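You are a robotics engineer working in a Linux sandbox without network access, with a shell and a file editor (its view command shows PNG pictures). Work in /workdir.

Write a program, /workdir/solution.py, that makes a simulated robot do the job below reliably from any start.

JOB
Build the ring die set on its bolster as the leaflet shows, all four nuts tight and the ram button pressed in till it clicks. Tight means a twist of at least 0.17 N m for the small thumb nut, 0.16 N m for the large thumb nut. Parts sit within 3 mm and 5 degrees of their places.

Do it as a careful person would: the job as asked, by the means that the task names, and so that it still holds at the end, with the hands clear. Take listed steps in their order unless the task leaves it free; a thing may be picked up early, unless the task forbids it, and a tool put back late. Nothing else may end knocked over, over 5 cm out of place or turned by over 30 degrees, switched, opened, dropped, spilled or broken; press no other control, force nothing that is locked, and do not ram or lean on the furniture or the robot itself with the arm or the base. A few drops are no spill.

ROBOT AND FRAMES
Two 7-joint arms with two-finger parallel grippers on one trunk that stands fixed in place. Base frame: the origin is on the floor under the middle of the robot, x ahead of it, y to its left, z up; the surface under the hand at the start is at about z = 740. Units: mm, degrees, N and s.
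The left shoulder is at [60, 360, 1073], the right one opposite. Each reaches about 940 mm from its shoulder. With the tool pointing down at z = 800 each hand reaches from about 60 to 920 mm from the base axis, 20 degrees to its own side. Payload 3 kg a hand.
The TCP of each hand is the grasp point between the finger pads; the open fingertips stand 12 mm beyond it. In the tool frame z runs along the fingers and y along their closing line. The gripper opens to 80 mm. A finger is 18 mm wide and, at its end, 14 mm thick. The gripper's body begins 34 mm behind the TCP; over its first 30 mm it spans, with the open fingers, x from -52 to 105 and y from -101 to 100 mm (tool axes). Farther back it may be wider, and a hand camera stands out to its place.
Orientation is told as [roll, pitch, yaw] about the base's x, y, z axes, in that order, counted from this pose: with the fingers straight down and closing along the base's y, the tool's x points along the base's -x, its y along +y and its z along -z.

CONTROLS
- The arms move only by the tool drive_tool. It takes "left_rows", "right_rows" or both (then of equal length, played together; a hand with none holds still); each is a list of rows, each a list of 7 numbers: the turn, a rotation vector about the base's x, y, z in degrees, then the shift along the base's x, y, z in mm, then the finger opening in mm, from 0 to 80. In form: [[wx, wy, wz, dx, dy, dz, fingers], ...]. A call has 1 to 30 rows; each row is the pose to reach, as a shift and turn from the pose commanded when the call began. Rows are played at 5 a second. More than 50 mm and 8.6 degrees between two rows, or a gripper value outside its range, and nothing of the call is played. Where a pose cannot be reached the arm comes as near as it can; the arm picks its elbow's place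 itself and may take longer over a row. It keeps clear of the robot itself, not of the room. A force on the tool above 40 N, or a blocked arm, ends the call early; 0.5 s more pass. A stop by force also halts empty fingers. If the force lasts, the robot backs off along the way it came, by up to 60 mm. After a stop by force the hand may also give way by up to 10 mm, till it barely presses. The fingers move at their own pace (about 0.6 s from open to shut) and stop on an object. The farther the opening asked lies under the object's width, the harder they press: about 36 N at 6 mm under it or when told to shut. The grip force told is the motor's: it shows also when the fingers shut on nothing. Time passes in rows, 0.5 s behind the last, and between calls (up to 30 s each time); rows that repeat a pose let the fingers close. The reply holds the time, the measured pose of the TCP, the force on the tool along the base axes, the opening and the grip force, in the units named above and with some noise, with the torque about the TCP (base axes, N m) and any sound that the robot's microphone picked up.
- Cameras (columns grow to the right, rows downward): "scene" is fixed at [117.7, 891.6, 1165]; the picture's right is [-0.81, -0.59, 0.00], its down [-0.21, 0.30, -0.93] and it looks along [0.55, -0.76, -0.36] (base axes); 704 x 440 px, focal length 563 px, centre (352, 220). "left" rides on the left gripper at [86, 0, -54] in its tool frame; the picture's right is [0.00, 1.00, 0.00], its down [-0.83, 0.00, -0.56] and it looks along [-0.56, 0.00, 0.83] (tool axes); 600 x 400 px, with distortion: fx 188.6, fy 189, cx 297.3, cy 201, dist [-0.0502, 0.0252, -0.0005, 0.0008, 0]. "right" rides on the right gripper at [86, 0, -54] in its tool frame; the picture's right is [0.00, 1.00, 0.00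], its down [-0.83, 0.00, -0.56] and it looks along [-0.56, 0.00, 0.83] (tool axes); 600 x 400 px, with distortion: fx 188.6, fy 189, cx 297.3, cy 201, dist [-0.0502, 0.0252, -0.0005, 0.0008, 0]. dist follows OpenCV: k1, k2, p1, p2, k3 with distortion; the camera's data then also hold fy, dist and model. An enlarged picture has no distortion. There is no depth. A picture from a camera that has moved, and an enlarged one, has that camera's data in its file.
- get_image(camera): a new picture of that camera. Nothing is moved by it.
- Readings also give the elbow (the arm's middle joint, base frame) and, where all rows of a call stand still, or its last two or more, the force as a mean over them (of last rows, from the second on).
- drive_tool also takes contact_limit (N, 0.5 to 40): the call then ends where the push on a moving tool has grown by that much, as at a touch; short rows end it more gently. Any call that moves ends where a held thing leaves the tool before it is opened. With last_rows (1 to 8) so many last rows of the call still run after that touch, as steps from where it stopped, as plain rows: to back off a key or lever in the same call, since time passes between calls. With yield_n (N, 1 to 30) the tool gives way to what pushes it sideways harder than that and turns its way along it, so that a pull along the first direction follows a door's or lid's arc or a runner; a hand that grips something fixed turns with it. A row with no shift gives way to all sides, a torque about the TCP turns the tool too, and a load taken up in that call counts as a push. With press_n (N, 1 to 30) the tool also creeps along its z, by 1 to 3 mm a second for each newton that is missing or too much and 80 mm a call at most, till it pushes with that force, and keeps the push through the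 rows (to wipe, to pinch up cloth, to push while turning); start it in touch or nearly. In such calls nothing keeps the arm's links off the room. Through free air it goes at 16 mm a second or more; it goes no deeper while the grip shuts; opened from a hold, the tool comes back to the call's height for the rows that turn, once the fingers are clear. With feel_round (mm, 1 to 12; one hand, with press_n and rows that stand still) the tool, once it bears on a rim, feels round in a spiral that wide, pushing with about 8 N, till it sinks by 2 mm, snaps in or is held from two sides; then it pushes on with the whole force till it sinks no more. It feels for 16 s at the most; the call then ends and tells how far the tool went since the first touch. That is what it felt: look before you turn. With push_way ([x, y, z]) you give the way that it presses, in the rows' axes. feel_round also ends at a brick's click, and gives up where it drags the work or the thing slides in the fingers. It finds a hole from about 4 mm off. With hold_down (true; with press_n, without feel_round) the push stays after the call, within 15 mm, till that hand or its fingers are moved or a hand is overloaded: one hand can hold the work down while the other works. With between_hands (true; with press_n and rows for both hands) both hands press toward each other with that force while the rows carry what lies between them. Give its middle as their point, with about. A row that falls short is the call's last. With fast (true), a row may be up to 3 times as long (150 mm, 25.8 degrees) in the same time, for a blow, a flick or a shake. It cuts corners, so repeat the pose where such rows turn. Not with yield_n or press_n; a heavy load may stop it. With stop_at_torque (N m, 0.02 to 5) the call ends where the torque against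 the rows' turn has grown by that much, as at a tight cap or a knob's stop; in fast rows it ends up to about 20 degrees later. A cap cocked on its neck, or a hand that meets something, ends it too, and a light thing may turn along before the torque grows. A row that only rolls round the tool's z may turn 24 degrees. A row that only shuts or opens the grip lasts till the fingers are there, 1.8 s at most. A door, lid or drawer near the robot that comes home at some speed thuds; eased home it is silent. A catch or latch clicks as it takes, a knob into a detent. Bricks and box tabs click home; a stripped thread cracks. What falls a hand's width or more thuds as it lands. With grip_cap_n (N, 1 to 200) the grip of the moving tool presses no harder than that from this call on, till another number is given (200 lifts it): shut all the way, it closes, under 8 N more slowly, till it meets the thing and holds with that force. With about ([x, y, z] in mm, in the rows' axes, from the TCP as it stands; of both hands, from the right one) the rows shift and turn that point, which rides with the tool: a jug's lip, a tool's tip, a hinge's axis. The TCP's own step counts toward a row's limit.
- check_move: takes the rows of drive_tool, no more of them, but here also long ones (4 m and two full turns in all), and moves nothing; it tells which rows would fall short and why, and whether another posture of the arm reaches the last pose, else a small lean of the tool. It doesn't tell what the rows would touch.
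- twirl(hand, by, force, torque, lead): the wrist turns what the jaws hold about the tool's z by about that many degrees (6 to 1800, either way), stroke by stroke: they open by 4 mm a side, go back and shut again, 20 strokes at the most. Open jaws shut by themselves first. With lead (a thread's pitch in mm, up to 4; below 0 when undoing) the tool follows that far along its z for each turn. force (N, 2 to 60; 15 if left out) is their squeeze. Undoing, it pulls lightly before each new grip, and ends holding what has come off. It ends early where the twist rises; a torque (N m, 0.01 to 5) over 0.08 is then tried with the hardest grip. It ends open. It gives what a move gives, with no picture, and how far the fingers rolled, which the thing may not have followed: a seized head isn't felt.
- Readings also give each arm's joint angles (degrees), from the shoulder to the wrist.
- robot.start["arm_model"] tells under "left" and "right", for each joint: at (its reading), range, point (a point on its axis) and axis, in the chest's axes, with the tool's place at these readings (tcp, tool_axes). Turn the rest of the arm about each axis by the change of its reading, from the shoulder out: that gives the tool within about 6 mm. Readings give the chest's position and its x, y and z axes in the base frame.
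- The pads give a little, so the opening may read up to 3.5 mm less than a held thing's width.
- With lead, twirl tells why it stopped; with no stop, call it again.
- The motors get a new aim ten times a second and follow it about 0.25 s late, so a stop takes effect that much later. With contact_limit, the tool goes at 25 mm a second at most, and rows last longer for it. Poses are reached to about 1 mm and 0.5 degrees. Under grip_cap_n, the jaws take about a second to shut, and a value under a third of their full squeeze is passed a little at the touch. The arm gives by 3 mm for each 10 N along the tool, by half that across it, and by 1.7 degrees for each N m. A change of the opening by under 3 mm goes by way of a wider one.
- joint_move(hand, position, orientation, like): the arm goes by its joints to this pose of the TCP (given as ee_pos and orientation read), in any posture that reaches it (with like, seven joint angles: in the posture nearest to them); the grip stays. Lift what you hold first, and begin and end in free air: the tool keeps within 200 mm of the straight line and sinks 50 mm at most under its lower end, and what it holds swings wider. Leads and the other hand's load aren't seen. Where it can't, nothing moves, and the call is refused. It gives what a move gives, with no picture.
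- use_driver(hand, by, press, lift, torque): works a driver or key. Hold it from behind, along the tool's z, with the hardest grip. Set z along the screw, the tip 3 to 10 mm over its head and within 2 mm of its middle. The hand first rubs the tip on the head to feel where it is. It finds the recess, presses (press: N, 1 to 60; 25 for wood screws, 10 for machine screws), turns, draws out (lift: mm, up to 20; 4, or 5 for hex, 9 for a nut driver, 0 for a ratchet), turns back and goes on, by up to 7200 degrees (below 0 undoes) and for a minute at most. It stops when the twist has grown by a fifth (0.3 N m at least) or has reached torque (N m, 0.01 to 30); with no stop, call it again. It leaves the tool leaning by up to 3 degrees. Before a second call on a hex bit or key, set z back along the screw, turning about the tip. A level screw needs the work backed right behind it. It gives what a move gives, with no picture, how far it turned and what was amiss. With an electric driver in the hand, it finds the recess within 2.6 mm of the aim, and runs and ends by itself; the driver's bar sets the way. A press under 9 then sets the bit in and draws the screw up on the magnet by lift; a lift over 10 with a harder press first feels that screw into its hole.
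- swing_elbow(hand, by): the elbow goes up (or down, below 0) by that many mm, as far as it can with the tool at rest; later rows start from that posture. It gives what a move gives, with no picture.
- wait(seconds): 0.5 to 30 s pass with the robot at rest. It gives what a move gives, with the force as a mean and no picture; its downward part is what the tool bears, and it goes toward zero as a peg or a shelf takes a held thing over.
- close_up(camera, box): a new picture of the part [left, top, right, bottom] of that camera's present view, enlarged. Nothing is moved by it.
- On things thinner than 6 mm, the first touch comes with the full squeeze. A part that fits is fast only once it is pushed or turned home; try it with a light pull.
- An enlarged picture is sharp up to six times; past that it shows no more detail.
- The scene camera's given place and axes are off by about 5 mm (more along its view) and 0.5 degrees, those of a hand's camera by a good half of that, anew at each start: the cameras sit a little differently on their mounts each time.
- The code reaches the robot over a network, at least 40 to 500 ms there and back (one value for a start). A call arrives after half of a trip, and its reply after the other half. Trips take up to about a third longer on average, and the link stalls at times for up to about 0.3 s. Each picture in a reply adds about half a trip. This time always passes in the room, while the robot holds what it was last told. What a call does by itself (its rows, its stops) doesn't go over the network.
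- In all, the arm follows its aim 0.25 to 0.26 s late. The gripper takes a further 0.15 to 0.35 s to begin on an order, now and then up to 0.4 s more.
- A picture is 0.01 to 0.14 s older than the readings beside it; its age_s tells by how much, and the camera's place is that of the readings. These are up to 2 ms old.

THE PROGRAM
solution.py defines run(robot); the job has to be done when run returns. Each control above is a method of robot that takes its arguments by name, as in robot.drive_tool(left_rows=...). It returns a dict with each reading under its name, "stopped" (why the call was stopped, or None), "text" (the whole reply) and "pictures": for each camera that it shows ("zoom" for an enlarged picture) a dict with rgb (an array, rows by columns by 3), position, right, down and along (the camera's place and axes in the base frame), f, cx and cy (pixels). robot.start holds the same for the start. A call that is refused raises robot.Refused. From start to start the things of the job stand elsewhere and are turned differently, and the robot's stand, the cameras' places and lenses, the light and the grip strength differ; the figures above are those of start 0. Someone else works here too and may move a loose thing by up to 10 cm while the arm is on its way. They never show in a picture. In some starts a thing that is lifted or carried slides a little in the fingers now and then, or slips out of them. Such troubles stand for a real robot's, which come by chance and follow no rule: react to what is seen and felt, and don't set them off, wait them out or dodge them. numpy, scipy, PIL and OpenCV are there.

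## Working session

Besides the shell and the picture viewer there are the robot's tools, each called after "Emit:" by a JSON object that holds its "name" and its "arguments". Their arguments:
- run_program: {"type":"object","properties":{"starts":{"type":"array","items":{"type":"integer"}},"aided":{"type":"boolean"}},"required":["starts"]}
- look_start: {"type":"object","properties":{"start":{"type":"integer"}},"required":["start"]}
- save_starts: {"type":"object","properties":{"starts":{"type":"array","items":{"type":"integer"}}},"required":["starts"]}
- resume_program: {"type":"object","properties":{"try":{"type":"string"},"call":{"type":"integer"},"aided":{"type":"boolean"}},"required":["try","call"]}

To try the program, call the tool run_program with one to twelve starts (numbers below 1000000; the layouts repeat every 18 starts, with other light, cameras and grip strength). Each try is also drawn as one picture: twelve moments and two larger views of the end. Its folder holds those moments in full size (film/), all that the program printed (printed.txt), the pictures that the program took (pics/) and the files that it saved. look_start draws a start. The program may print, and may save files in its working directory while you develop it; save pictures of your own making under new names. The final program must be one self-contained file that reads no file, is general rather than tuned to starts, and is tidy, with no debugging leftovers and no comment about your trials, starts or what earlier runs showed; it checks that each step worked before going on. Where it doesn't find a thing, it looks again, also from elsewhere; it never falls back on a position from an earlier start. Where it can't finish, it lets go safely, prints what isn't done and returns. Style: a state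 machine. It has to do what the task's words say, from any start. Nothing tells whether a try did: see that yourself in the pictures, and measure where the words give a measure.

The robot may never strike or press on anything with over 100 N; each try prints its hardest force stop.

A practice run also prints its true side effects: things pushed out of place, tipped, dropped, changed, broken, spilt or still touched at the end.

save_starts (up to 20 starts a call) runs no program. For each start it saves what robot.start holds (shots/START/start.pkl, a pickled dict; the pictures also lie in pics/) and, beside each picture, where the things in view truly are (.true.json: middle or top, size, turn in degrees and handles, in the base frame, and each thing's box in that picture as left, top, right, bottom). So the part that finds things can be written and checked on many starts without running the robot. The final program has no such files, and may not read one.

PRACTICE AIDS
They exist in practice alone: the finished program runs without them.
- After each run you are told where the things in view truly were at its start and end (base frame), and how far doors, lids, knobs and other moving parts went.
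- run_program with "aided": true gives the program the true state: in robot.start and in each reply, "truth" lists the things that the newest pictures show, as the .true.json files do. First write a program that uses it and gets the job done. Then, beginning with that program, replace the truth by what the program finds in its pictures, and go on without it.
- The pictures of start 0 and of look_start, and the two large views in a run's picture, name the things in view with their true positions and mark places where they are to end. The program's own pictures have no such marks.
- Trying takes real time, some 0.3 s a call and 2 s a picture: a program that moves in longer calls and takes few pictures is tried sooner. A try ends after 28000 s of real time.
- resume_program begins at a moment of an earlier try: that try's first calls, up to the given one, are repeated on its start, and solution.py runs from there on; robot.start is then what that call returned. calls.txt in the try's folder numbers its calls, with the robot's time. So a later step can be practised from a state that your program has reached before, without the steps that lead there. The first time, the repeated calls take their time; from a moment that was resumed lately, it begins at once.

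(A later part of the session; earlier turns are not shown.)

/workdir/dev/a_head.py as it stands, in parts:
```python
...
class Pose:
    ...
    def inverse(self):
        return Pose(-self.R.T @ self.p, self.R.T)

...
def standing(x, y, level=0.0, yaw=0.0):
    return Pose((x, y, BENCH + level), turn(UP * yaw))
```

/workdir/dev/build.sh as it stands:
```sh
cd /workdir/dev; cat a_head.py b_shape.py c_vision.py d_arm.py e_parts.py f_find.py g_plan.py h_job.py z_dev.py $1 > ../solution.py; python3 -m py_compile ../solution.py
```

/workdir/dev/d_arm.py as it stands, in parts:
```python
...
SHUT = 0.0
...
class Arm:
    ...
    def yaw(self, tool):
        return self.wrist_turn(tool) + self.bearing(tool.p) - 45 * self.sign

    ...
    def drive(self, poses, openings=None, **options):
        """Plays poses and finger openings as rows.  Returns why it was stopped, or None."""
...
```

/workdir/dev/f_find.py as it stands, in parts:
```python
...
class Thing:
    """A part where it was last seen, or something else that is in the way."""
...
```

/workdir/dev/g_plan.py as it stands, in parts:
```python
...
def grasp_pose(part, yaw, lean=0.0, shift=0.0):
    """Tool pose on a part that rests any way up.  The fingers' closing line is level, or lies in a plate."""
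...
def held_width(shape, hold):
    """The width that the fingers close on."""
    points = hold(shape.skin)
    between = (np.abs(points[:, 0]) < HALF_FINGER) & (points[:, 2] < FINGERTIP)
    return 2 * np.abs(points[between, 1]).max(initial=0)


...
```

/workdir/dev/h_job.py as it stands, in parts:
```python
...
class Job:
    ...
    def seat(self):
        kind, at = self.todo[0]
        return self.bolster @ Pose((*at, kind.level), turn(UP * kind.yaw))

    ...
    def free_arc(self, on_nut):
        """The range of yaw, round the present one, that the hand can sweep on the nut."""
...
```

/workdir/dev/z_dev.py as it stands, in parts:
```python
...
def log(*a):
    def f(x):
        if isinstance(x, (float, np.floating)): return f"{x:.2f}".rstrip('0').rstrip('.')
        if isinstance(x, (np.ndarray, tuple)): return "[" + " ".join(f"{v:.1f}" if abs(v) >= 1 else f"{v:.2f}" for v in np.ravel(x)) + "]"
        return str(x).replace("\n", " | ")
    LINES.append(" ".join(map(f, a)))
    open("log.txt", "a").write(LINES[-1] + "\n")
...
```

Emit:
{"name": "resume_program", "arguments": {"try": "022_start368", "call": 246, "aided": true}}

```text
start 368: the program ran to its end; ended at 1482 s after 717 calls; force stops 0; side effects: none; picture: runs/024_start368/film.png
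truly, at the start (base frame, mm): core rod middle [648.0, -219.0, 779.0], turned 37.0 degrees; pressure pad middle [489.0, -127.0, 745.0], turned 162.0 degrees; lower punch middle [420.0, -272.0, 765.0], turned -91.0 degrees; clamp strap middle [451.0, -40.0, 744.0], turned 87.0 degrees; die spring middle [870.0, -317.0, 761.0], turned 32.0 degrees; guide bush middle [739.0, -342.0, 748.0], turned -150.0 degrees; stop collar middle [486.0, -428.0, 757.0], turned 68.0 degrees; die spring middle [742.0, -187.0, 761.0], turned -32.0 degrees; guide bush middle [485.0, -220.0, 748.0], turned 139.0 degrees; stop collar middle [584.0, -339.0, 757.0], turned 159.0 degrees; die plate middle [843.0, 268.0, 746.0], turned 0.0 degrees; ring die middle [759.0, -22.0, 752.0], turned -150.0 degrees; top plate middle [532.0, 314.0, 745.0], turned 67.0 degrees; upper punch middle [770.0, -533.0, 764.0], turned 5.0 degrees; ram button middle [590.0, -540.0, 771.0], turned -169.0 degrees; small thumb nut middle [855.0, -414.0, 748.0], turned 168.0 degrees
truly, at the end (base frame, mm): core rod middle [615.0, -114.0, 791.0], turned 9.0 degrees; pressure pad middle [615.0, -115.0, 765.0], turned 156.0 degrees; lower punch middle [615.0, -114.0, 795.0], turned -89.0 degrees; clamp strap middle [615.0, -115.0, 782.0], turned 90.0 degrees; die spring middle [870.0, -317.0, 761.0], turned 32.0 degrees; guide bush middle [739.0, -342.0, 748.0], turned -150.0 degrees; stop collar middle [486.0, -428.0, 757.0], turned 68.0 degrees; die spring middle [742.0, -187.0, 761.0], turned -32.0 degrees; guide bush middle [485.0, -220.0, 748.0], turned 139.0 degrees; stop collar middle [584.0, -339.0, 757.0], turned 159.0 degrees; die plate middle [843.0, 268.0, 746.0], turned 0.0 degrees; ring die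 middle [759.0, -22.0, 752.0], turned -150.0 degrees; top plate middle [532.0, 314.0, 745.0], turned 67.0 degrees; upper punch middle [770.0, -533.0, 764.0], turned 5.0 degrees; ram button middle [590.0, -540.0, 771.0], turned -169.0 degrees; small thumb nut middle [855.0, -414.0, 748.0], turned 168.0 degrees
 1/nan 4/nan 8/nan 5/nan 8/nan 8/nan -2/nan 7/nan 9/nan 3/nan 10/nan -1/nan 1/nan -2/nan
[('core rod', [615.0, -114.0, 791.0]), ('pressure pad', [615.0, -115.0, 765.0]), ('lower punch', [615.0, -114.0, 795.0]), ('clamp strap', [615.0, -115.0, 782.0]), ('die spring', [870.0, -317.0, 761.0]), ('guide bush', [739.0, -342.0, 748.0]), ('stop collar', [486.0, -428.0, 757.0]), ('die spring', [742.0, -187.0, 761.0]), ('guide bush', [485.0, -220.0, 748.0]), ('stop collar', [584.0, -339.0, 757.0]), ('die plate', [843.0, 268.0, 746.0]), ('ring die', [759.0, -22.0, 752.0]), ('top plate', [532.0, 314.0, 745.0]), ('upper punch', [770.0, -533.0, 764.0]), ('ram button', [590.0, -540.0, 771.0]), ('small thumb nut', [855.0, -414.0, 748.0])]
row 0.09 41.2 nut nan
[('core rod', [615.0, -114.0, 791.0]), ('pressure pad', [615.0, -115.0, 765.0]), ('lower punch', [615.0, -114.0, 795.0]), ('clamp strap', [615.0, -115.0, 782.0]), ('die spring', [870.0, -317.0, 761.0]), ('guide bush', [739.0, -342.0, 748.0]), ('stop collar', [486.0, -428.0, 757.0]), ('die spring', [742.0, -187.0, 761.0]), ('guide bush', [485.0, -220.0, 748.0]), ('stop collar', [584.0, -339.0, 757.0]), ('die plate', [843.0, 268.0, 746.0]), ('ring die', [759.0, -22.0, 752.0]), ('top plate', [532.0, 314.0, 745.0]), ('upper punch', [770.0, -533.0, 764.0]), ('ram button', [590.0, -540.0, 771.0]), ('small thumb nut', [855.0, -414.0, 748.0])]
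row -0.08 40.9 nut nan
[('core rod', [615.0, -114.0, 791.0]), ('pressure pad', [615.0, -115.0, 765.0]), ('lower punch', [615.0, -114.0, 795.0]), ('clamp strap', [615.0, -115.0, 782.0]), ('die spring', [870.0, -317.0, 761.0]), ('guide bush', [739.0, -342.0, 748.0]), ('stop collar', [486.0, -428.0, 757.0]), ('die spring', [742.0, -187.0, 761.0]), ('guide bush', [485.0, -220.0, 748.0]), ('stop collar', [584.0, -339.0, 757.0]), ('die plate', [843.0, 268.0, 746.0]), ('ring die', [759.0, -22.0, 752.0]), ('top plate', [532.0, 314.0, 745.0]), ('upper punch', [770.0, -533.0, 764.0]), ('ram button', [590.0, -540.0, 771.0]), ('small thumb nut', [855.0, -414.0, 748.0])]
row 0.06 40.8 nut nan
['stopped', 'text', 'time', 'left_ee_pos', 'left_orientation', 'left_ft_force', 'left_moment', 'left_finger_gap', 'left_finger_force', 'left_joint angles', 'left_elbow', 'right_ee_pos', 'right_orientation', 'right_ft_force', 'right_moment', 'right_finger_gap', 'right_finger_force', 'right_joint angles', 'right_elbow', "right joints allow a turn about the tool's z of", 'chest position', 'chest axes', 'truth']
```

View /workdir/runs/024_start368/film.png

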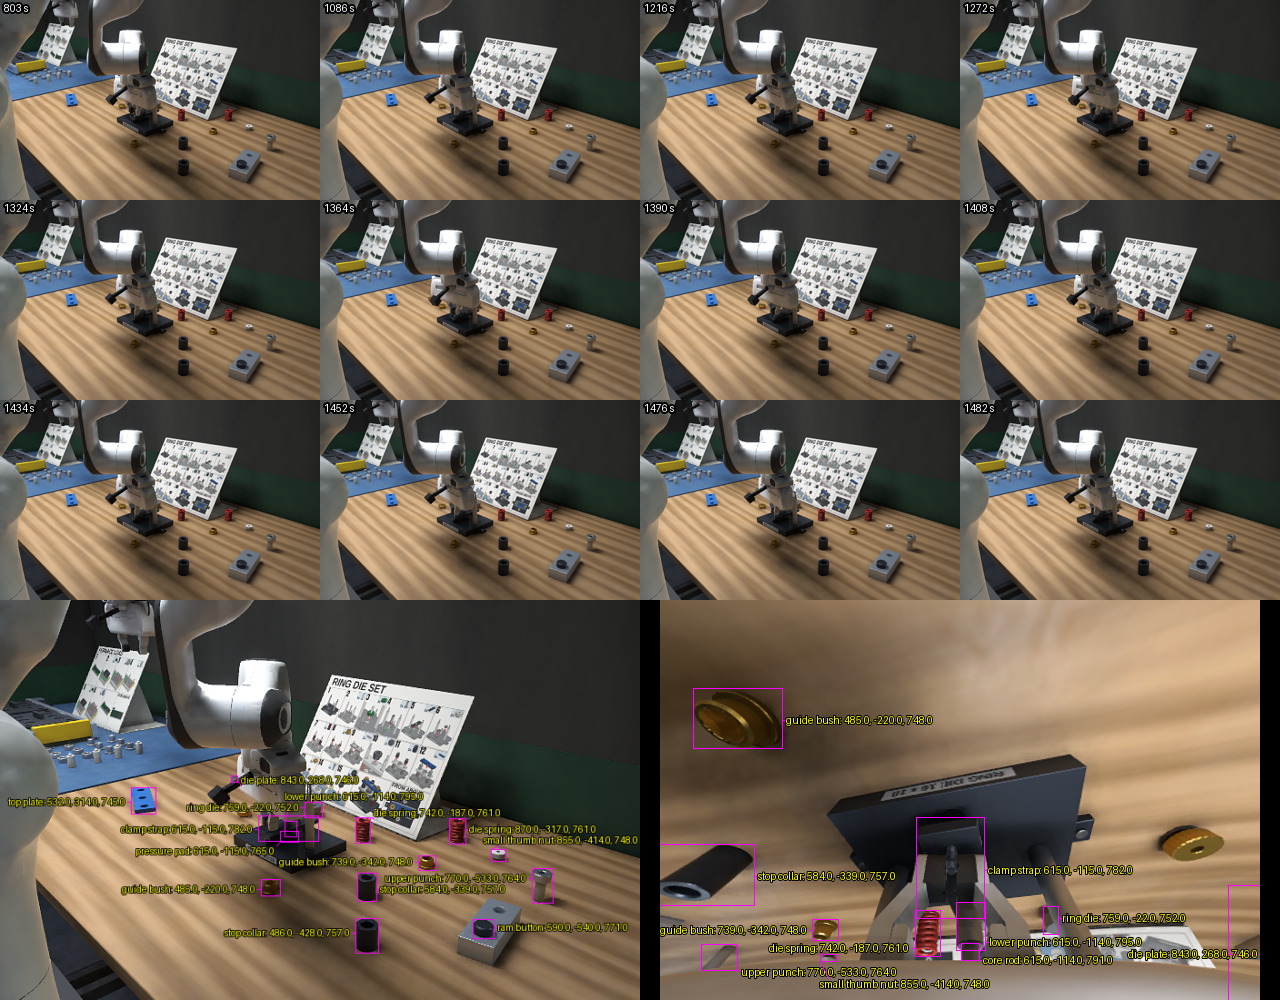

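```bash
cd /workdir/runs; grep -v "^\[(" 024_start368/printed.txt | cut -c1-200 | head -30; sed -n 240,250p 024_start368/calls.txt;  grep -n "==" 022_start368/log.txt | cut -c1-100 | head -8
```

```text
yaw0 nan [0.1, 0.0, -12.5]
slow -6 10 3 10 8 7 -2 1 4 6 -1 1 nut nan
slow 7 4 4 0 2 1 8 8 4 -8 0 2 nut nan
slow 0 4 7 5 9 8 2 5 4 9 0 -4 nut nan
slow -2 3 10 2 2 1 -1 5 1 -3 6 -2 nut nan
slow 7 7 11 5 5 6 3 3 8 3 -3 4 nut nan
slow 5 3 -1 9 8 7 7 10 1 -1 -2 -4 nut nan
slow 3 -1 10 4 1 13 -1 5 3 7 2 -1 nut nan
slow 8 5 4 9 3 1 6 6 5 6 -3 3 nut nan
slow 6 7 7 9 4 7 -3 -8 4 3 -2 3 nut nan
slow 9 6 12 7 6 5 3 3 2 4 0 3 nut nan
slow 0 9 7 6 8 5 6 5 1 -2 -8 4 nut nan
slow 8 5 5 2 8 2 7 10 3 7 2 6 nut nan
slow 11 10 7 5 8 6 3 1 0 5 -2 3 nut nan
slow -1 10 4 6 9 10 3 4 5 5 1 4 nut nan
row 0.01 20.4 nut nan
row 0.01 20.4 nut nan
row 0.05 20.5 nut nan
row -0.08 21.1 nut nan
fast 0.03 nut nan
fast -0.1 nut nan
fast -0.03 nut nan
fast 0.03 nut nan
full 16/nan 4/nan 10/nan 4/nan 8/nan 4/nan 5/nan 7/nan 9/nan 4/nan 8/nan 10/nan 1/nan 6/nan -2/nan 10/nan 2/nan 6/nan 4/nan -7/nan 3/nan -15/nan -5/nan 3/nan
full 18/nan 7/nan 8/nan 11/nan 8/nan 2/nan 8/nan 5/nan 4/nan 4/nan -4/nan 8/nan 13/nan -6/nan -6/nan 8/nan -2/nan -1/nan 2/nan 1/nan 1/nan -8/nan 0/nan -2/nan
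full 13/nan 1/nan 13/nan 14/nan 13/nan 8/nan 8/nan 7/nan 4/nan 4/nan 1/nan 4/nan 8/nan 5/nan 8/nan 8/nan -2/nan 7/nan 9/nan 3/nan 10/nan -1/nan 1/nan -2/nan
row 0.09 41.2 nut nan
row -0.08 40.9 nut nan
row 0.06 40.8 nut nan
['stopped', 'text', 'time', 'left_ee_pos', 'left_orientation', 'left_ft_force', 'left_moment', 'left_finger_gap', 'left_finger_force', 'left_joint angles', 'left_elbow', 'right_ee_pos', 'right_orienta
240 782.8 s drive_tool
241 795.4 s drive_tool
242 796.3 s drive_tool
243 808.9 s drive_tool
244 809.8 s drive_tool
245 822.7 s drive_tool
246 803.9 s drive_tool
247 804.1 s get_image
248 804.4 s get_image
249 804.8 s get_image
250 809.8 s drive_tool
34:== core rod [648.3 -218.7] tilt 0 t 102.8
46:== pressure pad [489.5 -126.8] tilt 0 t 167.4
57:== lower punch [419.9 -271.3] tilt 0 t 195.8
68:== clamp strap [451.3 -39.8] tilt 0 t 228
79:== small thumb nut [716.5 -242.9] tilt 0 t 257.7
116:== small thumb nut [854.9 -414.1] tilt 0 t 565.3
148:== die spring [742.0 -187.2] tilt 0 t 868.2
159:== die spring [870.7 -316.0] tilt 0 t 898.9
```

```bash
cd /workdir/dev; cat > x_nut.py <<'EOF'

# practice only: how far does each way of twisting turn the nut
class Enough(Exception): pass
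def tighten_state(self):
    arm, kind = self.arm, self.kind
    level, width = (arm.pose @ self.hold).level, held_width(kind.shape, self.hold)
    grip, loose = width - 2.5, width + 5.5
    self.hold = None
    def on_nut(yaw, at_level):
        return grasp_pose(Thing(kind.shape, standing(*self.seat.p[:2], max(at_level, kind.level)), kind), yaw)
    def nut():
        pts = self.seat(kind.shape.skin)
        local = (arm.pose @ arm.mount).inverse()(pts); px = (local[:, :2] / local[:, 2:] * arm.lens["f"] + (arm.lens["cx"], arm.lens["cy"])).mean(0)
        r = self.robot.close_up(camera=arm.side, box=[int(px[0] - 51), int(px[1] - 34), int(px[0] + 51), int(px[1] + 34)])
        t = r.get("truth"); t = t if isinstance(t, list) else t["things"]
        n = [x for x in t if "nut" in x["name"] and np.linalg.norm(np.array(x["centre"][:2]) - self.seat.p[:2]) < 9]
        return n[0]["yaw"] if n else np.nan
    low, high = self.free_arc(on_nut); strokes = max(1, round(130 / (high - low)))
    log("arc", low, high, level, "nut", nut())
    while level > kind.level + 0.3:
        here, back, forth = (on_nut(yaw, level) for yaw in (arm.yaw(arm.aim), high, low))
        arm.drive([arm.aim, here] + ([back, back, forth, forth] * strokes)[:-1], [loose, loose] + ([loose, grip, grip, loose] * strokes)[:-1], stop_at_torque=0.3)
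        level -= strokes * (high - low) / 360 * kind.pitch
        log("strokes", level, arm.twist, "nut", nut())
    T = lambda y: on_nut(y, kind.level)
    def reset(at=high - 1, **k): arm.drive([arm.aim, arm.aim, T(at), T(at), T(at), T(at), T(at)], [loose] * 4 + [SHUT] * 3, **k)
    def step(y, n):
        out = []
        for _ in range(n): arm.drive([T(y)] * 2); out.append(arm.twist)
        return np.mean(out)
    def slow(tag, by, n, each=False):
        out = []
        for y in np.arange(high - 1 - by, low + 0.9, -by):
            out.append(f"{100 * step(y, n):.0f}" + (f"/{nut():.0f}" if each else ""))
        log(tag, " ".join(out), "nut", nut(), "F", arm.force, arm.reply[arm.side + "_finger_force"])
    last, same = nut(), 0
    for i in range(30):
        reset(grip_cap_n=20); slow("slow", 2, 2); now = nut(); same = same + 1 if abs(now - last) < 1.5 else 0; last = now
        if same >= 2: break
    for off in (0, 7, 14):
        reset(high - 1 - off); slow("slow", 2, 1) if not off else (arm.drive([T(y) for y in np.arange(high - 1 - off, low + .9, -1)]), log("crawl", off, nut()))
    for i in range(4):
        reset(); arm.drive([T(low + 2)] * 2); log("row", arm.twist, "nut", nut())
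    for i in range(3):
        reset(); arm.drive([T(low + 2)] * 2, fast=True); log("fast", arm.twist, "nut", nut())
    for i in range(3):
        reset(grip_cap_n=200); slow("full", 1, 3, True)
    for i in range(3):
        reset(); arm.drive([T(low + 2)] * 2); log("row", arm.twist, "nut", nut())
    raise Enough
Job.tighten_state = tighten_state
def run(robot):
    try: Job(robot).run()
    except Enough: pass
EOF
sh build.sh x_nut.py
```

```text
(no output)
```

Emit:
{"name": "run_program", "arguments": {"starts": [368,360,364,367], "aided": true}}

```text
start 368: the program ran to its end; ended at 1811 s after 1327 calls; force stops 0; side effects: ds small1 is still touched; picture: runs/025_start368/film.png
truly, at the start (base frame, mm): core rod middle [648.0, -219.0, 779.0], turned 37.0 degrees; pressure pad middle [489.0, -127.0, 745.0], turned 162.0 degrees; lower punch middle [420.0, -272.0, 765.0], turned -91.0 degrees; clamp strap middle [451.0, -40.0, 744.0], turned 87.0 degrees; die spring middle [870.0, -317.0, 761.0], turned 32.0 degrees; guide bush middle [739.0, -342.0, 748.0], turned -150.0 degrees; stop collar middle [486.0, -428.0, 757.0], turned 68.0 degrees; die spring middle [742.0, -187.0, 761.0], turned -32.0 degrees; guide bush middle [485.0, -220.0, 748.0], turned 139.0 degrees; stop collar middle [584.0, -339.0, 757.0], turned 159.0 degrees; die plate middle [843.0, 268.0, 746.0], turned 0.0 degrees; ring die middle [759.0, -22.0, 752.0], turned -150.0 degrees; top plate middle [532.0, 314.0, 745.0], turned 67.0 degrees; upper punch middle [770.0, -533.0, 764.0], turned 5.0 degrees; ram button middle [590.0, -540.0, 771.0], turned -169.0 degrees; small thumb nut middle [855.0, -414.0, 748.0], turned 168.0 degrees
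truly, at the end (base frame, mm): core rod middle [615.0, -114.0, 791.0], turned 9.0 degrees; pressure pad middle [615.0, -115.0, 765.0], turned 157.0 degrees; lower punch middle [615.0, -115.0, 795.0], turned -89.0 degrees; clamp strap middle [614.0, -115.0, 782.0], turned 90.0 degrees; die spring middle [870.0, -317.0, 761.0], turned 32.0 degrees; guide bush middle [739.0, -342.0, 748.0], turned -150.0 degrees; stop collar middle [486.0, -428.0, 757.0], turned 68.0 degrees; die spring middle [742.0, -187.0, 761.0], turned -32.0 degrees; guide bush middle [485.0, -220.0, 748.0], turned 139.0 degrees; stop collar middle [584.0, -339.0, 757.0], turned 159.0 degrees; die plate middle [843.0, 268.0, 746.0], turned 0.0 degrees; ring die middle [759.0, -22.0, 752.0], turned -150.0 degrees; top plate middle [532.0, 314.0, 745.0], turned 67.0 degrees; upper punch middle [770.0, -533.0, 764.0], turned 5.0 degrees; ram button middle [590.0, -540.0, 771.0], turned -169.0 degrees; small thumb nut middle [855.0, -414.0, 748.0], turned 168.0 degrees

start 360: the program ran to its end; ended at 1170 s after 909 calls; force stops 0; side effects: ds small0 is still touched; picture: runs/025_start360/film.png
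truly, at the start (base frame, mm): core rod middle [774.0, 157.0, 779.0], turned 131.0 degrees; pressure pad middle [585.0, -55.0, 745.0], turned -176.0 degrees; lower punch middle [550.0, 170.0, 765.0], turned 115.0 degrees; clamp strap middle [449.0, 154.0, 744.0], turned -10.0 degrees; die spring middle [725.0, -149.0, 761.0], turned 67.0 degrees; guide bush middle [642.0, -312.0, 748.0], turned -84.0 degrees; stop collar middle [797.0, 101.0, 757.0], turned -147.0 degrees; die spring middle [746.0, 5.0, 761.0], turned 35.0 degrees; guide bush middle [634.0, 1.0, 748.0], turned 70.0 degrees; stop collar middle [609.0, -209.0, 757.0], turned 107.0 degrees; die plate middle [663.0, 322.0, 746.0], turned 65.0 degrees; ring die middle [685.0, -73.0, 752.0], turned 17.0 degrees; top plate middle [540.0, 490.0, 745.0], turned -5.0 degrees; upper punch middle [787.0, -53.0, 764.0], turned -87.0 degrees; ram button middle [737.0, -255.0, 771.0], turned 169.0 degrees; small thumb nut middle [504.0, -71.0, 748.0], turned 63.0 degrees
truly, at the end (base frame, mm): core rod middle [665.0, 135.0, 791.0], turned 164.0 degrees; pressure pad middle [665.0, 135.0, 765.0], turned -178.0 degrees; lower punch middle [665.0, 135.0, 795.0], turned 111.0 degrees; clamp strap middle [665.0, 135.0, 782.0], turned -90.0 degrees; die spring middle [725.0, -149.0, 761.0], turned 67.0 degrees; guide bush middle [642.0, -312.0, 748.0], turned -84.0 degrees; stop collar middle [797.0, 101.0, 757.0], turned -147.0 degrees; die spring middle [746.0, 5.0, 761.0], turned 35.0 degrees; guide bush middle [634.0, 1.0, 748.0], turned 70.0 degrees; stop collar middle [609.0, -209.0, 757.0], turned 107.0 degrees; die plate middle [663.0, 322.0, 746.0], turned 65.0 degrees; ring die middle [685.0, -73.0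, 752.0], turned 17.0 degrees; top plate middle [540.0, 490.0, 745.0], turned -5.0 degrees; upper punch middle [787.0, -53.0, 764.0], turned -87.0 degrees; ram button middle [737.0, -255.0, 771.0], turned 169.0 degrees; small thumb nut middle [711.0, 135.0, 793.0], turned 33.0 degrees
The clamp strap slipped out of the fingers.

start 364: the program ran to its end; ended at 1374 s after 1070 calls; force stops 0; side effects: ds small0 is still touched; picture: runs/025_start364/film.png
truly, at the start (base frame, mm): core rod middle [502.0, -65.0, 779.0], turned 100.0 degrees; pressure pad middle [550.0, -231.0, 745.0], turned -122.0 degrees; lower punch middle [441.0, 51.0, 765.0], turned 159.0 degrees; clamp strap middle [654.0, 209.0, 744.0], turned 124.0 degrees; die spring middle [542.0, -126.0, 761.0], turned 139.0 degrees; guide bush middle [342.0, -74.0, 748.0], turned -42.0 degrees; stop collar middle [707.0, 72.0, 757.0], turned 99.0 degrees; die spring middle [768.0, -185.0, 761.0], turned -71.0 degrees; guide bush middle [659.0, -229.0, 748.0], turned 148.0 degrees; stop collar middle [851.0, -328.0, 757.0], turned -146.0 degrees; die plate middle [482.0, 268.0, 746.0], turned 165.0 degrees; ring die middle [522.0, 52.0, 752.0], turned 79.0 degrees; top plate middle [697.0, 425.0, 745.0], turned 90.0 degrees; upper punch middle [796.0, -236.0, 764.0], turned 12.0 degrees; ram button middle [550.0, -347.0, 771.0], turned 178.0 degrees; small thumb nut middle [616.0, -146.0, 748.0], turned -7.0 degrees
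truly, at the end (base frame, mm): core rod middle [615.0, 35.0, 791.0], turned 67.0 degrees; pressure pad middle [615.0, 34.0, 765.0], turned -116.0 degrees; lower punch middle [615.0, 35.0, 795.0], turned 85.0 degrees; clamp strap middle [616.0, 35.0, 782.0], turned 90.0 degrees; die spring middle [542.0, -126.0, 761.0], turned 139.0 degrees; guide bush middle [342.0, -74.0, 748.0], turned -42.0 degrees; stop collar middle [707.0, 72.0, 757.0], turned 99.0 degrees; die spring middle [768.0, -185.0, 761.0], turned -71.0 degrees; guide bush middle [659.0, -229.0, 748.0], turned 148.0 degrees; stop collar middle [851.0, -328.0, 757.0], turned -146.0 degrees; die plate middle [482.0, 268.0, 746.0], turned 165.0 degrees; ring die middle [522.0, 52.0, 752.0], turned 79.0 degrees; top plate middle [697.0, 425.0, 745.0], turned 90.0 degrees; upper punch middle [796.0, -236.0, 764.0], turned 12.0 degrees; ram button middle [550.0, -347.0, 771.0], turned 178.0 degrees; small thumb nut middle [661.0, 35.0, 793.0], turned -17.0 degrees
The lower punch slipped out of the fingers.

start 367: the program ran to its end; ended at 2036 s after 1362 calls; force stops 0; side effects: ds small1 is still touched; picture: runs/025_start367/film.png
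truly, at the start (base frame, mm): core rod middle [473.0, -127.0, 779.0], turned -112.0 degrees; pressure pad middle [798.0, -293.0, 745.0], turned 105.0 degrees; lower punch middle [741.0, -126.0, 765.0], turned 105.0 degrees; clamp strap middle [655.0, 178.0, 744.0], turned -94.0 degrees; die spring middle [578.0, -340.0, 761.0], turned -5.0 degrees; guide bush middle [690.0, -325.0, 748.0], turned -160.0 degrees; stop collar middle [556.0, -200.0, 757.0], turned 148.0 degrees; die spring middle [558.0, -102.0, 761.0], turned 176.0 degrees; guide bush middle [651.0, -94.0, 748.0], turned 176.0 degrees; stop collar middle [496.0, -61.0, 757.0], turned -144.0 degrees; die plate middle [620.0, 287.0, 746.0], turned -6.0 degrees; ring die middle [778.0, 30.0, 752.0], turned -73.0 degrees; top plate middle [888.0, 447.0, 745.0], turned 5.0 degrees; upper punch middle [636.0, -154.0, 764.0], turned 108.0 degrees; ram button middle [577.0, -397.0, 771.0], turned 177.0 degrees; small thumb nut middle [830.0, -239.0, 748.0], turned -2.0 degrees
truly, at the end (base frame, mm): core rod middle [665.0, 35.0, 791.0], turned -77.0 degrees; pressure pad middle [665.0, 35.0, 765.0], turned 157.0 degrees; lower punch middle [665.0, 35.0, 795.0], turned 149.0 degrees; clamp strap middle [666.0, 34.0, 782.0], turned -91.0 degrees; die spring middle [578.0, -340.0, 761.0], turned -5.0 degrees; guide bush middle [690.0, -325.0, 748.0], turned -160.0 degrees; stop collar middle [556.0, -200.0, 757.0], turned 148.0 degrees; die spring middle [558.0, -102.0, 761.0], turned 176.0 degrees; guide bush middle [651.0, -94.0, 748.0], turned 176.0 degrees; stop collar middle [496.0, -61.0, 757.0], turned -144.0 degrees; die plate middle [620.0, 287.0, 746.0], turned -6.0 degrees; ring die middle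 [778.0, 30.0, 752.0], turned -73.0 degrees; top plate middle [888.0, 447.0, 745.0], turned 5.0 degrees; upper punch middle [636.0, -154.0, 764.0], turned 108.0 degrees; ram button middle [577.0, -397.0, 771.0], turned 177.0 degrees; small thumb nut middle [830.0, -239.0, 748.0], turned -2.0 degrees
The lower punch slipped out of the fingers.
The small thumb nut slipped out of the fingers.
```

```bash
cd /workdir/runs; for d in 025_start360 025_start364; do echo $d; sed -n '/^arc/,$p' $d/log.txt | cut -c1-250 | grep -v "^strokes" ; grep "^strokes" $d/log.txt | awk '{printf "%s ", $NF}'; echo; done; for d in 025_start368 025_start367; do echo $d; sed -n '/^arc/,$p' $d/log.txt | cut -c1-200 | grep -v "^strokes" | sed -n '1,8p;30,60p'; done
```

```text
025_start360
arc -192.9 -166.9 51.5 nut 62
slow 1 -0 1 -1 2 0 2 2 -1 -2 2 -2 nut -107 F [0.40 -0.10 0.30] 20
slow -0 -0 -2 2 0 -0 -2 2 1 -1 0 0 nut -131 F [0.10 0.60 -0.60] 20
slow 0 -2 0 0 -2 -0 0 1 0 2 1 -2 nut -154 F [-1.2 4.7 2.3] 19.8
slow -1 -2 -4 5 0 2 3 0 -2 -3 -0 -2 nut -177 F [0.80 3.0 0.20] 20.1
slow 1 0 -0 2 -0 2 0 2 0 2 0 -2 nut 155 F [-2.5 2.9 -1.1] 20.5
slow 2 2 1 2 2 3 2 1 1 2 3 0 nut 129 F [-1.0 0.30 2.5] 20.4
slow 2 2 2 -0 0 2 2 -0 -2 -2 -1 1 nut 104 F [0.10 2.7 0.20] 20.1
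slow -2 -0 2 -2 0 -4 -3 -1 0 0 1 2 nut 81 F [4.2 -0.87 -3.6] 20
slow 0 -1 2 -0 0 -1 -2 -2 -1 2 2 -4 nut 63 F [-0.70 0.90 4.1] 19.9
slow 6 4 4 8 6 6 4 8 10 9 9 4 nut 46 F [2.2 3.1 -5.5] 20.1
slow -1 1 0 -2 5 9 10 9 14 9 10 10 nut 41 F [-1.9 2.1 3.9] 19.7
slow 9 8 5 -0 3 -3 4 5 12 18 15 14 nut 39 F [-1.6 1.4 1.0] 20.1
slow 10 8 6 5 3 5 -2 0 7 10 13 16 nut 38 F [1.6 3.4 0.90] 19
slow 7 9 8 4 2 4 -8 -4 7 10 18 14 nut 37 F [0.10 3.2 0.10] 19.9
slow 13 7 4 10 5 8 3 -4 -1 6 20 23 nut 36 F [0.60 3.2 -0.20] 20.6
crawl 7 36
crawl 14 35
row 0.11 nut 35
row 0.12 nut 35
row 0.11 nut 35
row 0.15 nut 35
fast 0.07 nut 35
fast 0.03 nut 35
fast 0.07 nut 34
full 12/34 12/34 9/34 8/34 8/34 3/34 8/34 7/34 8/34 6/34 2/34 6/34 2/34 4/34 1/34 -1/34 -4/34 -3/34 -4/34 -3/34 -1/34 0/34 8/34 9/34 nut 34 F [-3.5 2.4 0.20] 19.7
full 12/34 11/34 7/34 11/34 12/33 8/33 4/33 6/33 9/33 4/33 3/33 1/33 4/33 1/33 0/33 2/33 -2/33 -1/33 -2/33 -2/33 -2/34 3/34 7/34 8/33 nut 33 F [-1.5 4.0 0.78] 20.4
full 15/33 11/33 7/33 8/33 7/33 10/33 11/33 6/33 2/33 6/33 3/33 3/33 7/33 -1/33 0/33 -2/33 -1/33 2/33 -2/33 -3/33 -5/33 2/33 2/33 4/33 nut 33 F [-2.8 3.0 0.12] 20.3
row 0.08 nut 33
row 0.05 nut 33
row -0.02 nut 33
-70 160 32 -103 129 2 -133 97 -28 -161 72 -53 177 44 -82 
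025_start364
arc -13.1 12.9 51.6 nut 17
slow 2 2 0 0 3 4 1 0 0 1 -0 -2 nut -115 F [-4.6 -0.53 3.7] 20.5
slow 1 2 1 4 5 6 -0 2 4 2 2 2 nut -141 F [-3.1 -1.7 -6.0] 21.3
slow 2 1 1 2 0 0 -0 2 4 -4 -1 0 nut -165 F [-1.5 0.94 4.2] 20.6
slow -1 2 -2 1 0 1 2 3 2 -2 2 0 nut 171 F [-0.10 -2.5 0.60] 21.3
slow 0 -2 -2 -1 -2 1 0 -1 -3 -2 -2 -2 nut 151 F [1.2 -2.9 1.5] 20.9
slow -0 2 0 2 2 0 2 0 -2 0 -2 -1 nut 124 F [3.3 -1.7 -0.40] 21
slow 2 1 -0 1 2 3 -1 1 0 -2 6 3 nut 96 F [3.0 -2.8 -1.2] 20.9
slow 0 6 2 1 2 0 2 0 -2 0 -0 6 nut 69 F [3.4 -2.9 1.4] 20.8
slow 1 0 4 2 -0 0 2 0 -0 1 2 0 nut 44 F [-5.5 -0.81 3.6] 21.2
slow -0 1 0 2 -1 1 2 4 2 1 0 4 nut 21 F [0.50 0.60 2.7] 21
slow -2 2 2 -2 4 2 2 8 7 6 11 6 nut 4 F [-1.7 -3.4 1.2] 20.9
slow 15 8 8 10 4 2 1 2 1 -2 1 3 nut 2 F [1.7 -3.1 -0.20] 20.6
slow 6 9 10 10 6 6 9 0 5 -2 -1 3 nut 1 F [1.0 -3.2 0.00] 21.3
slow 13 16 12 9 13 4 10 6 2 0 1 -1 nut -2 F [2.7 -2.8 -2.7] 20.6
slow 18 15 10 11 13 8 6 7 8 7 -1 -5 nut -4 F [-2.2 -1.7 0.66] 21.1
slow 10 10 12 12 15 16 8 10 4 5 -5 -2 nut -6 F [0.40 -3.0 1.8] 20.8
slow 7 14 15 18 15 11 18 11 7 6 6 2 nut -7 F [-2.0 -1.4 -0.30] 20.7
slow 1 10 11 18 15 16 8 12 10 6 1 4 nut -9 F [-1.3 -3.7 2.6] 21.5
slow -4 1 8 12 17 22 12 14 11 11 9 10 nut -10 F [0.80 -2.0 -0.90] 21.6
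slow -4 -2 2 12 16 16 15 12 12 8 5 0 nut -11 F [-0.20 -0.50 1.4] 21.2
slow -1 -2 4 13 11 16 20 19 10 15 10 5 nut -12 F [0.30 -1.3 -1.6] 20.9
crawl 7 -13
crawl 14 -13
row 0.08 nut -13
row 0.13 nut -13
row 0.07 nut -13
row 0.11 nut -13
fast 0.1 nut -13
fast 0.12 nut -14
fast 0.15 nut -14
full 1/-14 2/-14 -0/-14 -1/-14 -1/-14 -9/-13 -5/-13 4/-13 3/-13 8/-13 7/-13 16/-14 15/-14 17/-14 20/-14 14/-14 11/-15 13/-15 13/-15 9/-15 7/-15 9/-15 7/-15 6/-15 nut -15 F [0.10 -0.60 0.50] 21.2
full 0/-15 5/-15 -2/-15 2/-15 0/-15 -3/-15 -7/-15 -1/-15 -0/-15 2/-15 2/-15 8/-15 9/-15 18/-15 12/-15 16/-15 16/-16 16/-16 15/-16 10/-16 13/-16 12/-16 10/-16 5/-16 nut -16 F [-2.9 -1.2 1.7] 21
full -1/-16 1/-16 2/-16 -5/-16 -1/-16 -2/-16 -1/-16 -6/-16 -0/-16 -2/-16 2/-16 -3/-16 11/-16 11/-16 19/-16 14/-16 16/-16 16/-17 10/-17 9/-17 11/-17 8/-17 10/-17 6/-17 nut -17 F [2.0 -2.5 0.12] 21.6
row 0.05 nut -17
row 0.14 nut -17
row 0.18 nut -17
-111 124 2 -132 100 -26 -149 81 -42 -170 63 -59 168 37 -88 
025_start368
arc -13.1 12.9 51.22 nut nan
slow 0 -4 -1 -5 2 -2 2 0 -1 0 0 -1 nut nan F [3.8 -1.8 -2.5] 17.1
slow 2 2 2 2 2 -2 -0 4 -1 2 0 1 nut nan F [3.0 -1.2 1.2] 18
slow 1 -2 2 -0 0 1 1 0 2 -2 -1 2 nut nan F [-2.6 -3.3 1.3] 19.7
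slow -0 -0 1 2 3 0 0 1 0 2 0 0 nut nan F [1.7 -1.4 0.00] 18.2
slow -0 1 -0 1 -0 2 0 0 -3 -1 0 1 nut nan F [1.2 -1.5 2.3] 18.4
slow 1 0 -0 0 1 2 0 2 -2 -0 2 -0 nut nan F [0.80 -3.6 -2.0] 18.1
slow 3 2 1 1 2 1 1 2 4 -1 2 -0 nut nan F [-1.3 -4.5 2.9] 17.8
slow 4 6 6 3 2 -4 -2 -6 6 8 15 14 nut nan F [0.93 -4.7 0.91] 17.5
slow 8 5 4 2 -2 3 0 -9 4 7 18 15 nut nan F [-3.0 -3.2 1.8] 17.2
slow 11 12 6 4 -6 2 -4 5 12 12 17 17 nut nan F [3.9 -2.0 -0.50] 18.1
crawl 7 nan
crawl 14 nan
row 0.21 nut nan
row 0.11 nut nan
row 0.13 nut nan
row 0.18 nut nan
fast 0.12 nut nan
fast 0.14 nut nan
fast 0.09 nut nan
full 16/nan 24/nan 25/nan 10/nan 2/nan 11/nan 15/nan 11/nan 7/nan 9/nan 10/nan 2/nan 1/nan 4/nan 1/nan -10/nan -3/nan -7/nan -12/nan -1/nan 10/nan 19/nan 7/nan 15/nan nut nan F [-2.8 -3.5 1.4] 41.1
full 18/nan 25/nan 17/nan 25/nan 20/nan 13/nan 13/nan 9/nan 6/nan 10/nan 5/nan 9/nan 4/nan 9/nan 4/nan 2/nan -3/nan 1/nan -0/nan -10/nan -3/nan -2/nan 10/nan 10/nan nut nan F [2.6 -2.5 -0.10] 41.5
full 26/nan 19/nan 17/nan 21/nan 21/nan 22/nan 11/nan 9/nan 24/nan 12/nan 14/nan 16/nan 15/nan 2/nan 7/nan 1/nan 6/nan 1/nan -2/nan 0/nan -2/nan 4/nan -2/nan -10/nan nut nan F [-2.1 -3.8 0.97] 41.3
row -0.12 nut nan
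row -0.02 nut nan
row -0.06 nut nan
025_start367
arc -13.2 12.8 52 nut nan
slow 0 2 2 -2 3 0 2 -0 -1 0 -2 0 nut nan F [4.7 -0.35 -0.09] 17.2
slow -1 -2 -0 2 0 -0 0 -2 0 2 2 2 nut nan F [0.20 -4.1 0.20] 21
slow 2 2 -2 2 -1 2 -2 1 2 0 0 0 nut nan F [1.3 -3.8 0.90] 17.1
slow -3 4 3 0 4 -1 1 0 -2 2 2 -0 nut nan F [1.9 -4.2 -0.90] 20.6
slow 0 2 0 0 2 4 5 3 6 4 6 6 nut nan F [0.21 -3.7 0.31] 16.8
slow 4 6 6 7 5 3 4 8 7 2 -2 4 nut nan F [1.1 -3.5 -0.21] 19.9
slow 5 8 11 11 6 10 8 9 10 3 2 1 nut nan F [3.1 -4.7 0.50] 18.3
slow 13 6 5 8 3 6 0 -0 2 0 6 10 nut nan F [-0.40 -4.6 1.4] 20.1
slow 6 9 11 6 6 6 1 2 -4 -2 9 13 nut nan F [-2.1 -3.9 -0.40] 20.6
slow 14 18 15 10 -5 11 7 4 10 5 8 6 nut nan F [0.60 -4.6 0.60] 19.9
crawl 7 nan
crawl 14 nan
row 0.01 nut nan
row 0.03 nut nan
row 0.05 nut nan
row 0.12 nut nan
fast 0.12 nut nan
fast 0.11 nut nan
fast 0.11 nut nan
full 19/nan 21/nan 20/nan 21/nan 18/nan 21/nan 13/nan 13/nan 18/nan 14/nan 12/nan 13/nan 13/nan 8/nan 8/nan 8/nan 8/nan 7/nan 4/nan -2/nan -2/nan -6/nan -6/nan -6/nan nut nan F [1.0 -4.1 -0.10] 36.4
full 25/nan 23/nan 22/nan 21/nan 23/nan 27/nan 25/nan 23/nan 15/nan 16/nan 8/nan 8/nan 14/nan 15/nan 12/nan 14/nan 11/nan 4/nan 8/nan 11/nan 5/nan -1/nan -3/nan 8/nan nut nan F [1.0 -4.1 0.76] 36.3
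full 14/nan 18/nan 11/nan 24/nan 14/nan 19/nan 34/nan 28/nan 28/nan 25/nan 22/nan 25/nan 18/nan 18/nan 14/nan 22/nan 13/nan 17/nan 18/nan 18/nan 9/nan 4/nan 3/nan 0/nan nut nan F [1.7 -4.6 0.08] 36.3
row 0.22 nut nan
row 0.13 nut nan
row 0.21 nut nan
```

```bash
cd /workdir/runs; ls -d 01[5-9]* 020* | tr '\n' ' '; echo; for d in 019_*; do echo $d; grep -iE "tight|firm|torque" $d/log.txt | cut -c1-170 | head -7; done; ls ../dev/old; grep -n "def tighten_state" -A48 ../dev/old/v19/h_job.py 2>/dev/null | tail -30
```

```text
015_start1 016_start1 017_start1 018_start11 018_start6 019_start180 019_start181 019_start183 019_start185 019_start186 019_start191 019_start193 019_start197 020_start181 
019_start180
not tight [0.21 0.10 0.15 0.13 0.09 0.05 0.03 0.08 0.13 0.20 0.15 0.18 0.22] [1.1 -0.90 0.90]
not tight [0.19 0.14 0.13 0.12 0.13 0.08 0.13 0.03 -0.06 0.01 0.11 0.08 0.10] [2.9 1.0 0.20]
not tight [0.21 0.23 0.23 0.05 0.08 0.21 0.12 0.14 0.01 0.14 0.08 0.01 0.10] [-0.70 1.2 -0.40]
not tight [0.18 0.22 0.18 0.18 0.17 0.24 0.10 0.13 0.18 0.13 0.02 0.13 0.03] [-2.3 2.6 5.0]
not tight [0.16 0.32 0.03 0.33 0.00 0.12 0.12 0.16 0.21 0.14 0.11 0.11 0.10 0.11 0.06] [-0.50 1.6 3.7]
not tight [0.37 0.15 0.20 0.32 0.19 0.30 0.14 0.23 0.20 0.24 0.21 0.26 0.14 0.11 0.27 0.17 0.18 0.13] [-0.10 3.1 -2.8]
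TIGHT [0.26 0.03 0.20 0.27 0.00 0.33 0.27] [0.08 -0.20 0.07]
019_start181
not tight [0.05 0.01 -0.03 0.03 0.07 0.14 0.10 0.10 0.10 0.11 0.20 0.17 0.21] [0.40 -3.2 3.4]
not tight [0.15 0.09 0.09 0.16 0.07 0.07 0.03 0.07 -0.01 0.01 0.10 0.17 0.15] [1.3 0.70 1.3]
not tight [0.14 0.12 0.11 0.06 0.07 0.03 0.11 0.03 0.06 -0.01 0.02 0.08 0.11] [-0.60 -3.7 1.6]
not tight [0.07 0.22 0.12 0.18 0.10 0.02 0.12 -0.06 -0.02 0.03 0.08 0.08 0.11] [1.9 -0.60 -0.40]
not tight [0.22 0.17 0.13 0.16 0.10 0.15 0.06 0.03 0.09 0.03 0.01 0.02 0.05] [0.50 -4.5 0.70]
not tight [0.19 0.12 0.16 0.12 0.12 0.09 0.10 0.12 0.07 0.03 0.00 -0.06 0.06] [-2.4 0.20 -0.60]
not tight [0.18 0.18 0.15 0.13 0.10 0.13 0.12 0.13 0.05 0.05 0.02 -0.06 0.03] [1.8 -3.0 2.4]
019_start183
KEYS {'stopped in row 25 (right hand)': 'the torque grew by the amount asked; the commanded pose is now the measured one'}
strokes 45.7 twist 0 F [0.10 0.60 -1.2] 23.8 stopped in row 25 (right hand): the torque grew by the amount asked; the commanded pose is t 588
not tight [0.11 0.13 0.23 0.17 0.24 0.22 0.31 0.08 0.25 0.21 0.24 0.15 0.23] [3.8 1.7 0.60]
KEYS {'stopped in row 7 (right hand)': 'the torque grew by the amount asked; the commanded pose is now the measured one'}
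strokes 45.35 twist 0.02 F [0.40 0.00 0.30] 38 stopped in row 7 (right hand): the torque grew by the amount asked; the commanded pose is  t 611.8
not tight [0.27 0.01 0.27 -0.02 0.36 0.12 0.13 0.06 0.08 0.24 0.01 0.11 0.17 0.29 0.00 0.19] [0.40 -0.50 -1.0]
not tight [0.21 0.38 0.15 0.32 0.25 0.23 0.06 0.19 0.17 0.04 0.24 0.10 0.14 0.01] [-4.5 1.3 1.2]
019_start185
019_start186
not tight [0.10 0.17 0.12 0.21 0.05 0.09 0.17 0.02 -0.03 0.09 0.13 0.15 0.16] [-2.1 -1.8 0.90]
not tight [0.16 0.25 0.20 0.10 0.12 0.08 0.10 0.07 0.04 0.03 0.10 0.05 0.14] [0.80 -1.2 -7.3]
not tight [0.30 0.09 0.20 0.16 0.19 0.13 0.24 0.13 -0.01 0.03 0.13 0.15 -0.01 0.04] [-0.10 -0.30 2.4]
not tight [0.27 0.12 0.24 0.18 0.21 0.16 0.21 0.21 0.18 0.13 0.04 0.20 -0.01 -0.06] [0.60 -1.2 1.8]
not tight [0.29 0.18 0.36 0.15 0.29 0.13 0.26 0.17 0.20 0.26 0.20 0.23 0.13 0.22 0.09 0.13 0.16 0.12] [0.60 -4.5 1.9]
TIGHT [0.20 0.33 0.26] [3.0 -3.0 -0.12]
not tight [0.13 0.17 0.10 0.09 0.06 0.12 0.16 0.14 0.20 0.18 0.14 0.18 0.29 0.22] [0.94 -2.6 1.8]
019_start191
not tight [0.08 0.16 0.19 0.18 0.16 0.18 0.15 0.15 0.21 0.11 0.23 0.18] [0.20 -4.0 1.3]
not tight [0.10 0.15 0.11 0.17 0.21 0.18 0.12 0.02 0.04 0.11 0.25 0.17] [0.30 -2.8 1.2]
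not tight [0.22 0.12 0.13 0.15 0.13 0.10 0.21 0.08 0.14 0.09 0.21 0.20] [1.0 -4.0 0.30]
not tight [0.12 0.18 0.27 0.04 0.13 0.24 0.16 0.15 0.17 0.13 0.11 0.06 0.04] [-0.30 -4.7 0.30]
not tight [0.25 0.26 0.13 0.28 0.06 0.18 0.23 0.22 0.14 0.20 0.08 0.09 0.12 0.05] [1.2 -2.6 0.80]
not tight [0.25 0.27 0.06 0.27 0.24 0.22 0.15 0.14 0.09 0.18 0.19 0.19 0.15 0.09] [0.00 -2.3 1.4]
TIGHT [0.35 0.14 0.25 0.35 0.15 0.33 0.26] [1.5 -3.8 0.65]
019_start193
unconfirmed right [679.1 134.7 792.0] yaw 179.89 lean [0.00 -0.00 0.00] 7 right hand would fall short: row 5, 6, 7 (row 5: the arm would meet the other arm; short by 40.0
not tight [0.14 0.11 0.08 0.00 0.08 0.10 0.17 0.23 0.22 0.04 0.38 0.08 0.31 0.21 0.33 0.09] [-0.11 0.34 -1.3]
not tight [0.27 0.21 0.15 0.16 0.19 0.14 0.16 0.12 -0.01 0.07 0.06 0.18 0.25 0.28 0.04] [1.3 2.6 2.2]
not tight [0.22 0.27 0.17 0.17 0.21 0.20 0.21 0.04 0.19 0.14 0.18 -0.03 0.07 0.16] [-0.60 3.5 0.00]
not tight [0.25 0.25 0.18 0.20 0.10 0.11 0.10 0.17 0.08 0.18 0.07 -0.02 0.01] [0.40 3.3 -2.2]
not tight [0.33 0.21 0.26 0.13 0.25 0.19 0.21 0.27 0.22 0.30 0.03 0.17 0.24 0.18 0.13 0.16 0.07] [-0.60 3.5 4.2]
TIGHT [0.35 0.13 0.41 0.13 0.27 0.17 0.21 0.10 0.17 0.30 0.26] [-3.1 2.6 2.1]
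019_start197
unconfirmed left [800.8 80.7 754.5] yaw -30 lean [0.00 -0.00 0.00] 5 left hand would fall short: row 4, 5 (row 4: the arm would meet the other arm; short by 143.0 mm and 
unconfirmed left [800.8 80.7 754.5] yaw -37.5 lean [0.00 -0.00 0.00] 5 left hand would fall short: row 4, 5 (row 4: the arm would meet the other arm; short by 143.0 mm an
unconfirmed left [800.8 80.7 754.5] yaw -22.5 lean [0.00 -0.00 0.00] 5 left hand would fall short: row 4, 5 (row 4: the arm would meet the other arm; short by 143.0 mm an
unconfirmed left [800.8 80.7 754.5] yaw 45 lean [0.00 -0.00 0.00] 5 left hand would fall short: row 4, 5 (row 4: the arm would meet the other arm; short by 143.0 mm and 1
unconfirmed left [800.8 80.7 754.5] yaw -135 lean [0.00 -0.00 0.00] 6 left hand would fall short: row 4, 5, 6 (row 4: the arm would meet the other arm; short by 11.0 mm a
unconfirmed left [800.8 80.7 754.5] yaw -142.5 lean [0.00 -0.00 0.00] 6 left hand would fall short: row 4, 5, 6 (row 4: the arm would meet the other arm; short by 21.0 mm
unconfirmed left [800.8 80.7 754.5] yaw -45 lean [0.00 -0.00 0.00] 5 left hand would fall short: row 4, 5 (row 4: the arm would meet the other arm; short by 143.0 mm and 
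a_head.py
b_shape.py
c_vision.py
d_arm.py
e_parts.py
f_find.py
g_plan.py
h_job.py
v19
v21
481-            level -= strokes * (high - low) / 360 * kind.pitch
482-            log("strokes", level, "twist", arm.twist, "F", arm.force, arm.gap, stopped and stopped[:90], "t", arm.reply["time"])  #D
483-            if stopped or arm.twist > 0.09 or level < kind.level - 0.5:
484-                yaws = np.arange(high - 3, max(low + 3, high - 30), -1.5)
485-                self.fastened = self.holds_twist([on_nut(yaw, level) for yaw in yaws], loose)
486-        return State.RELEASE
487-
488-    def holds_twist(self, tools, loose):
489-        """Turns the nut through the tool poses, step by step, till it stands a tight twist.  Tells whether it does."""
490-        arm = self.arm
491-        arm.drive([arm.aim, tools[0], tools[0], tools[0]], [loose, loose, loose, SHUT])
492-        seen = []  #D
493-        for tool in tools[1:]:
494-            arm.drive([tool] * 2)
495-            seen.append(arm.twist)  #D
496-            if arm.twist > TIGHT:
497-                arm.drive([arm.aim] * 3)
498-                seen.append(arm.twist)  #D
499-                if arm.twist > TIGHT:
500-                    print(f"The {self.kind.name} stands a twist of {arm.twist:.2f} N m.")
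501-                    log("TIGHT", np.array(seen), arm.force)  #D
502-                    return True
503-        log("not tight", np.array(seen), arm.force)  #D
504-        return False
505-
506-    def release_state(self):
507-        arm = self.arm
508-        self.hold = None
509-        arm.set_fingers(self.pick.opening)
510-        if arm.rise(max(35, self.kind.entry + 20 - arm.aim.level)): log("RISE STOP", arm.reply["text"][:300])  #D
```

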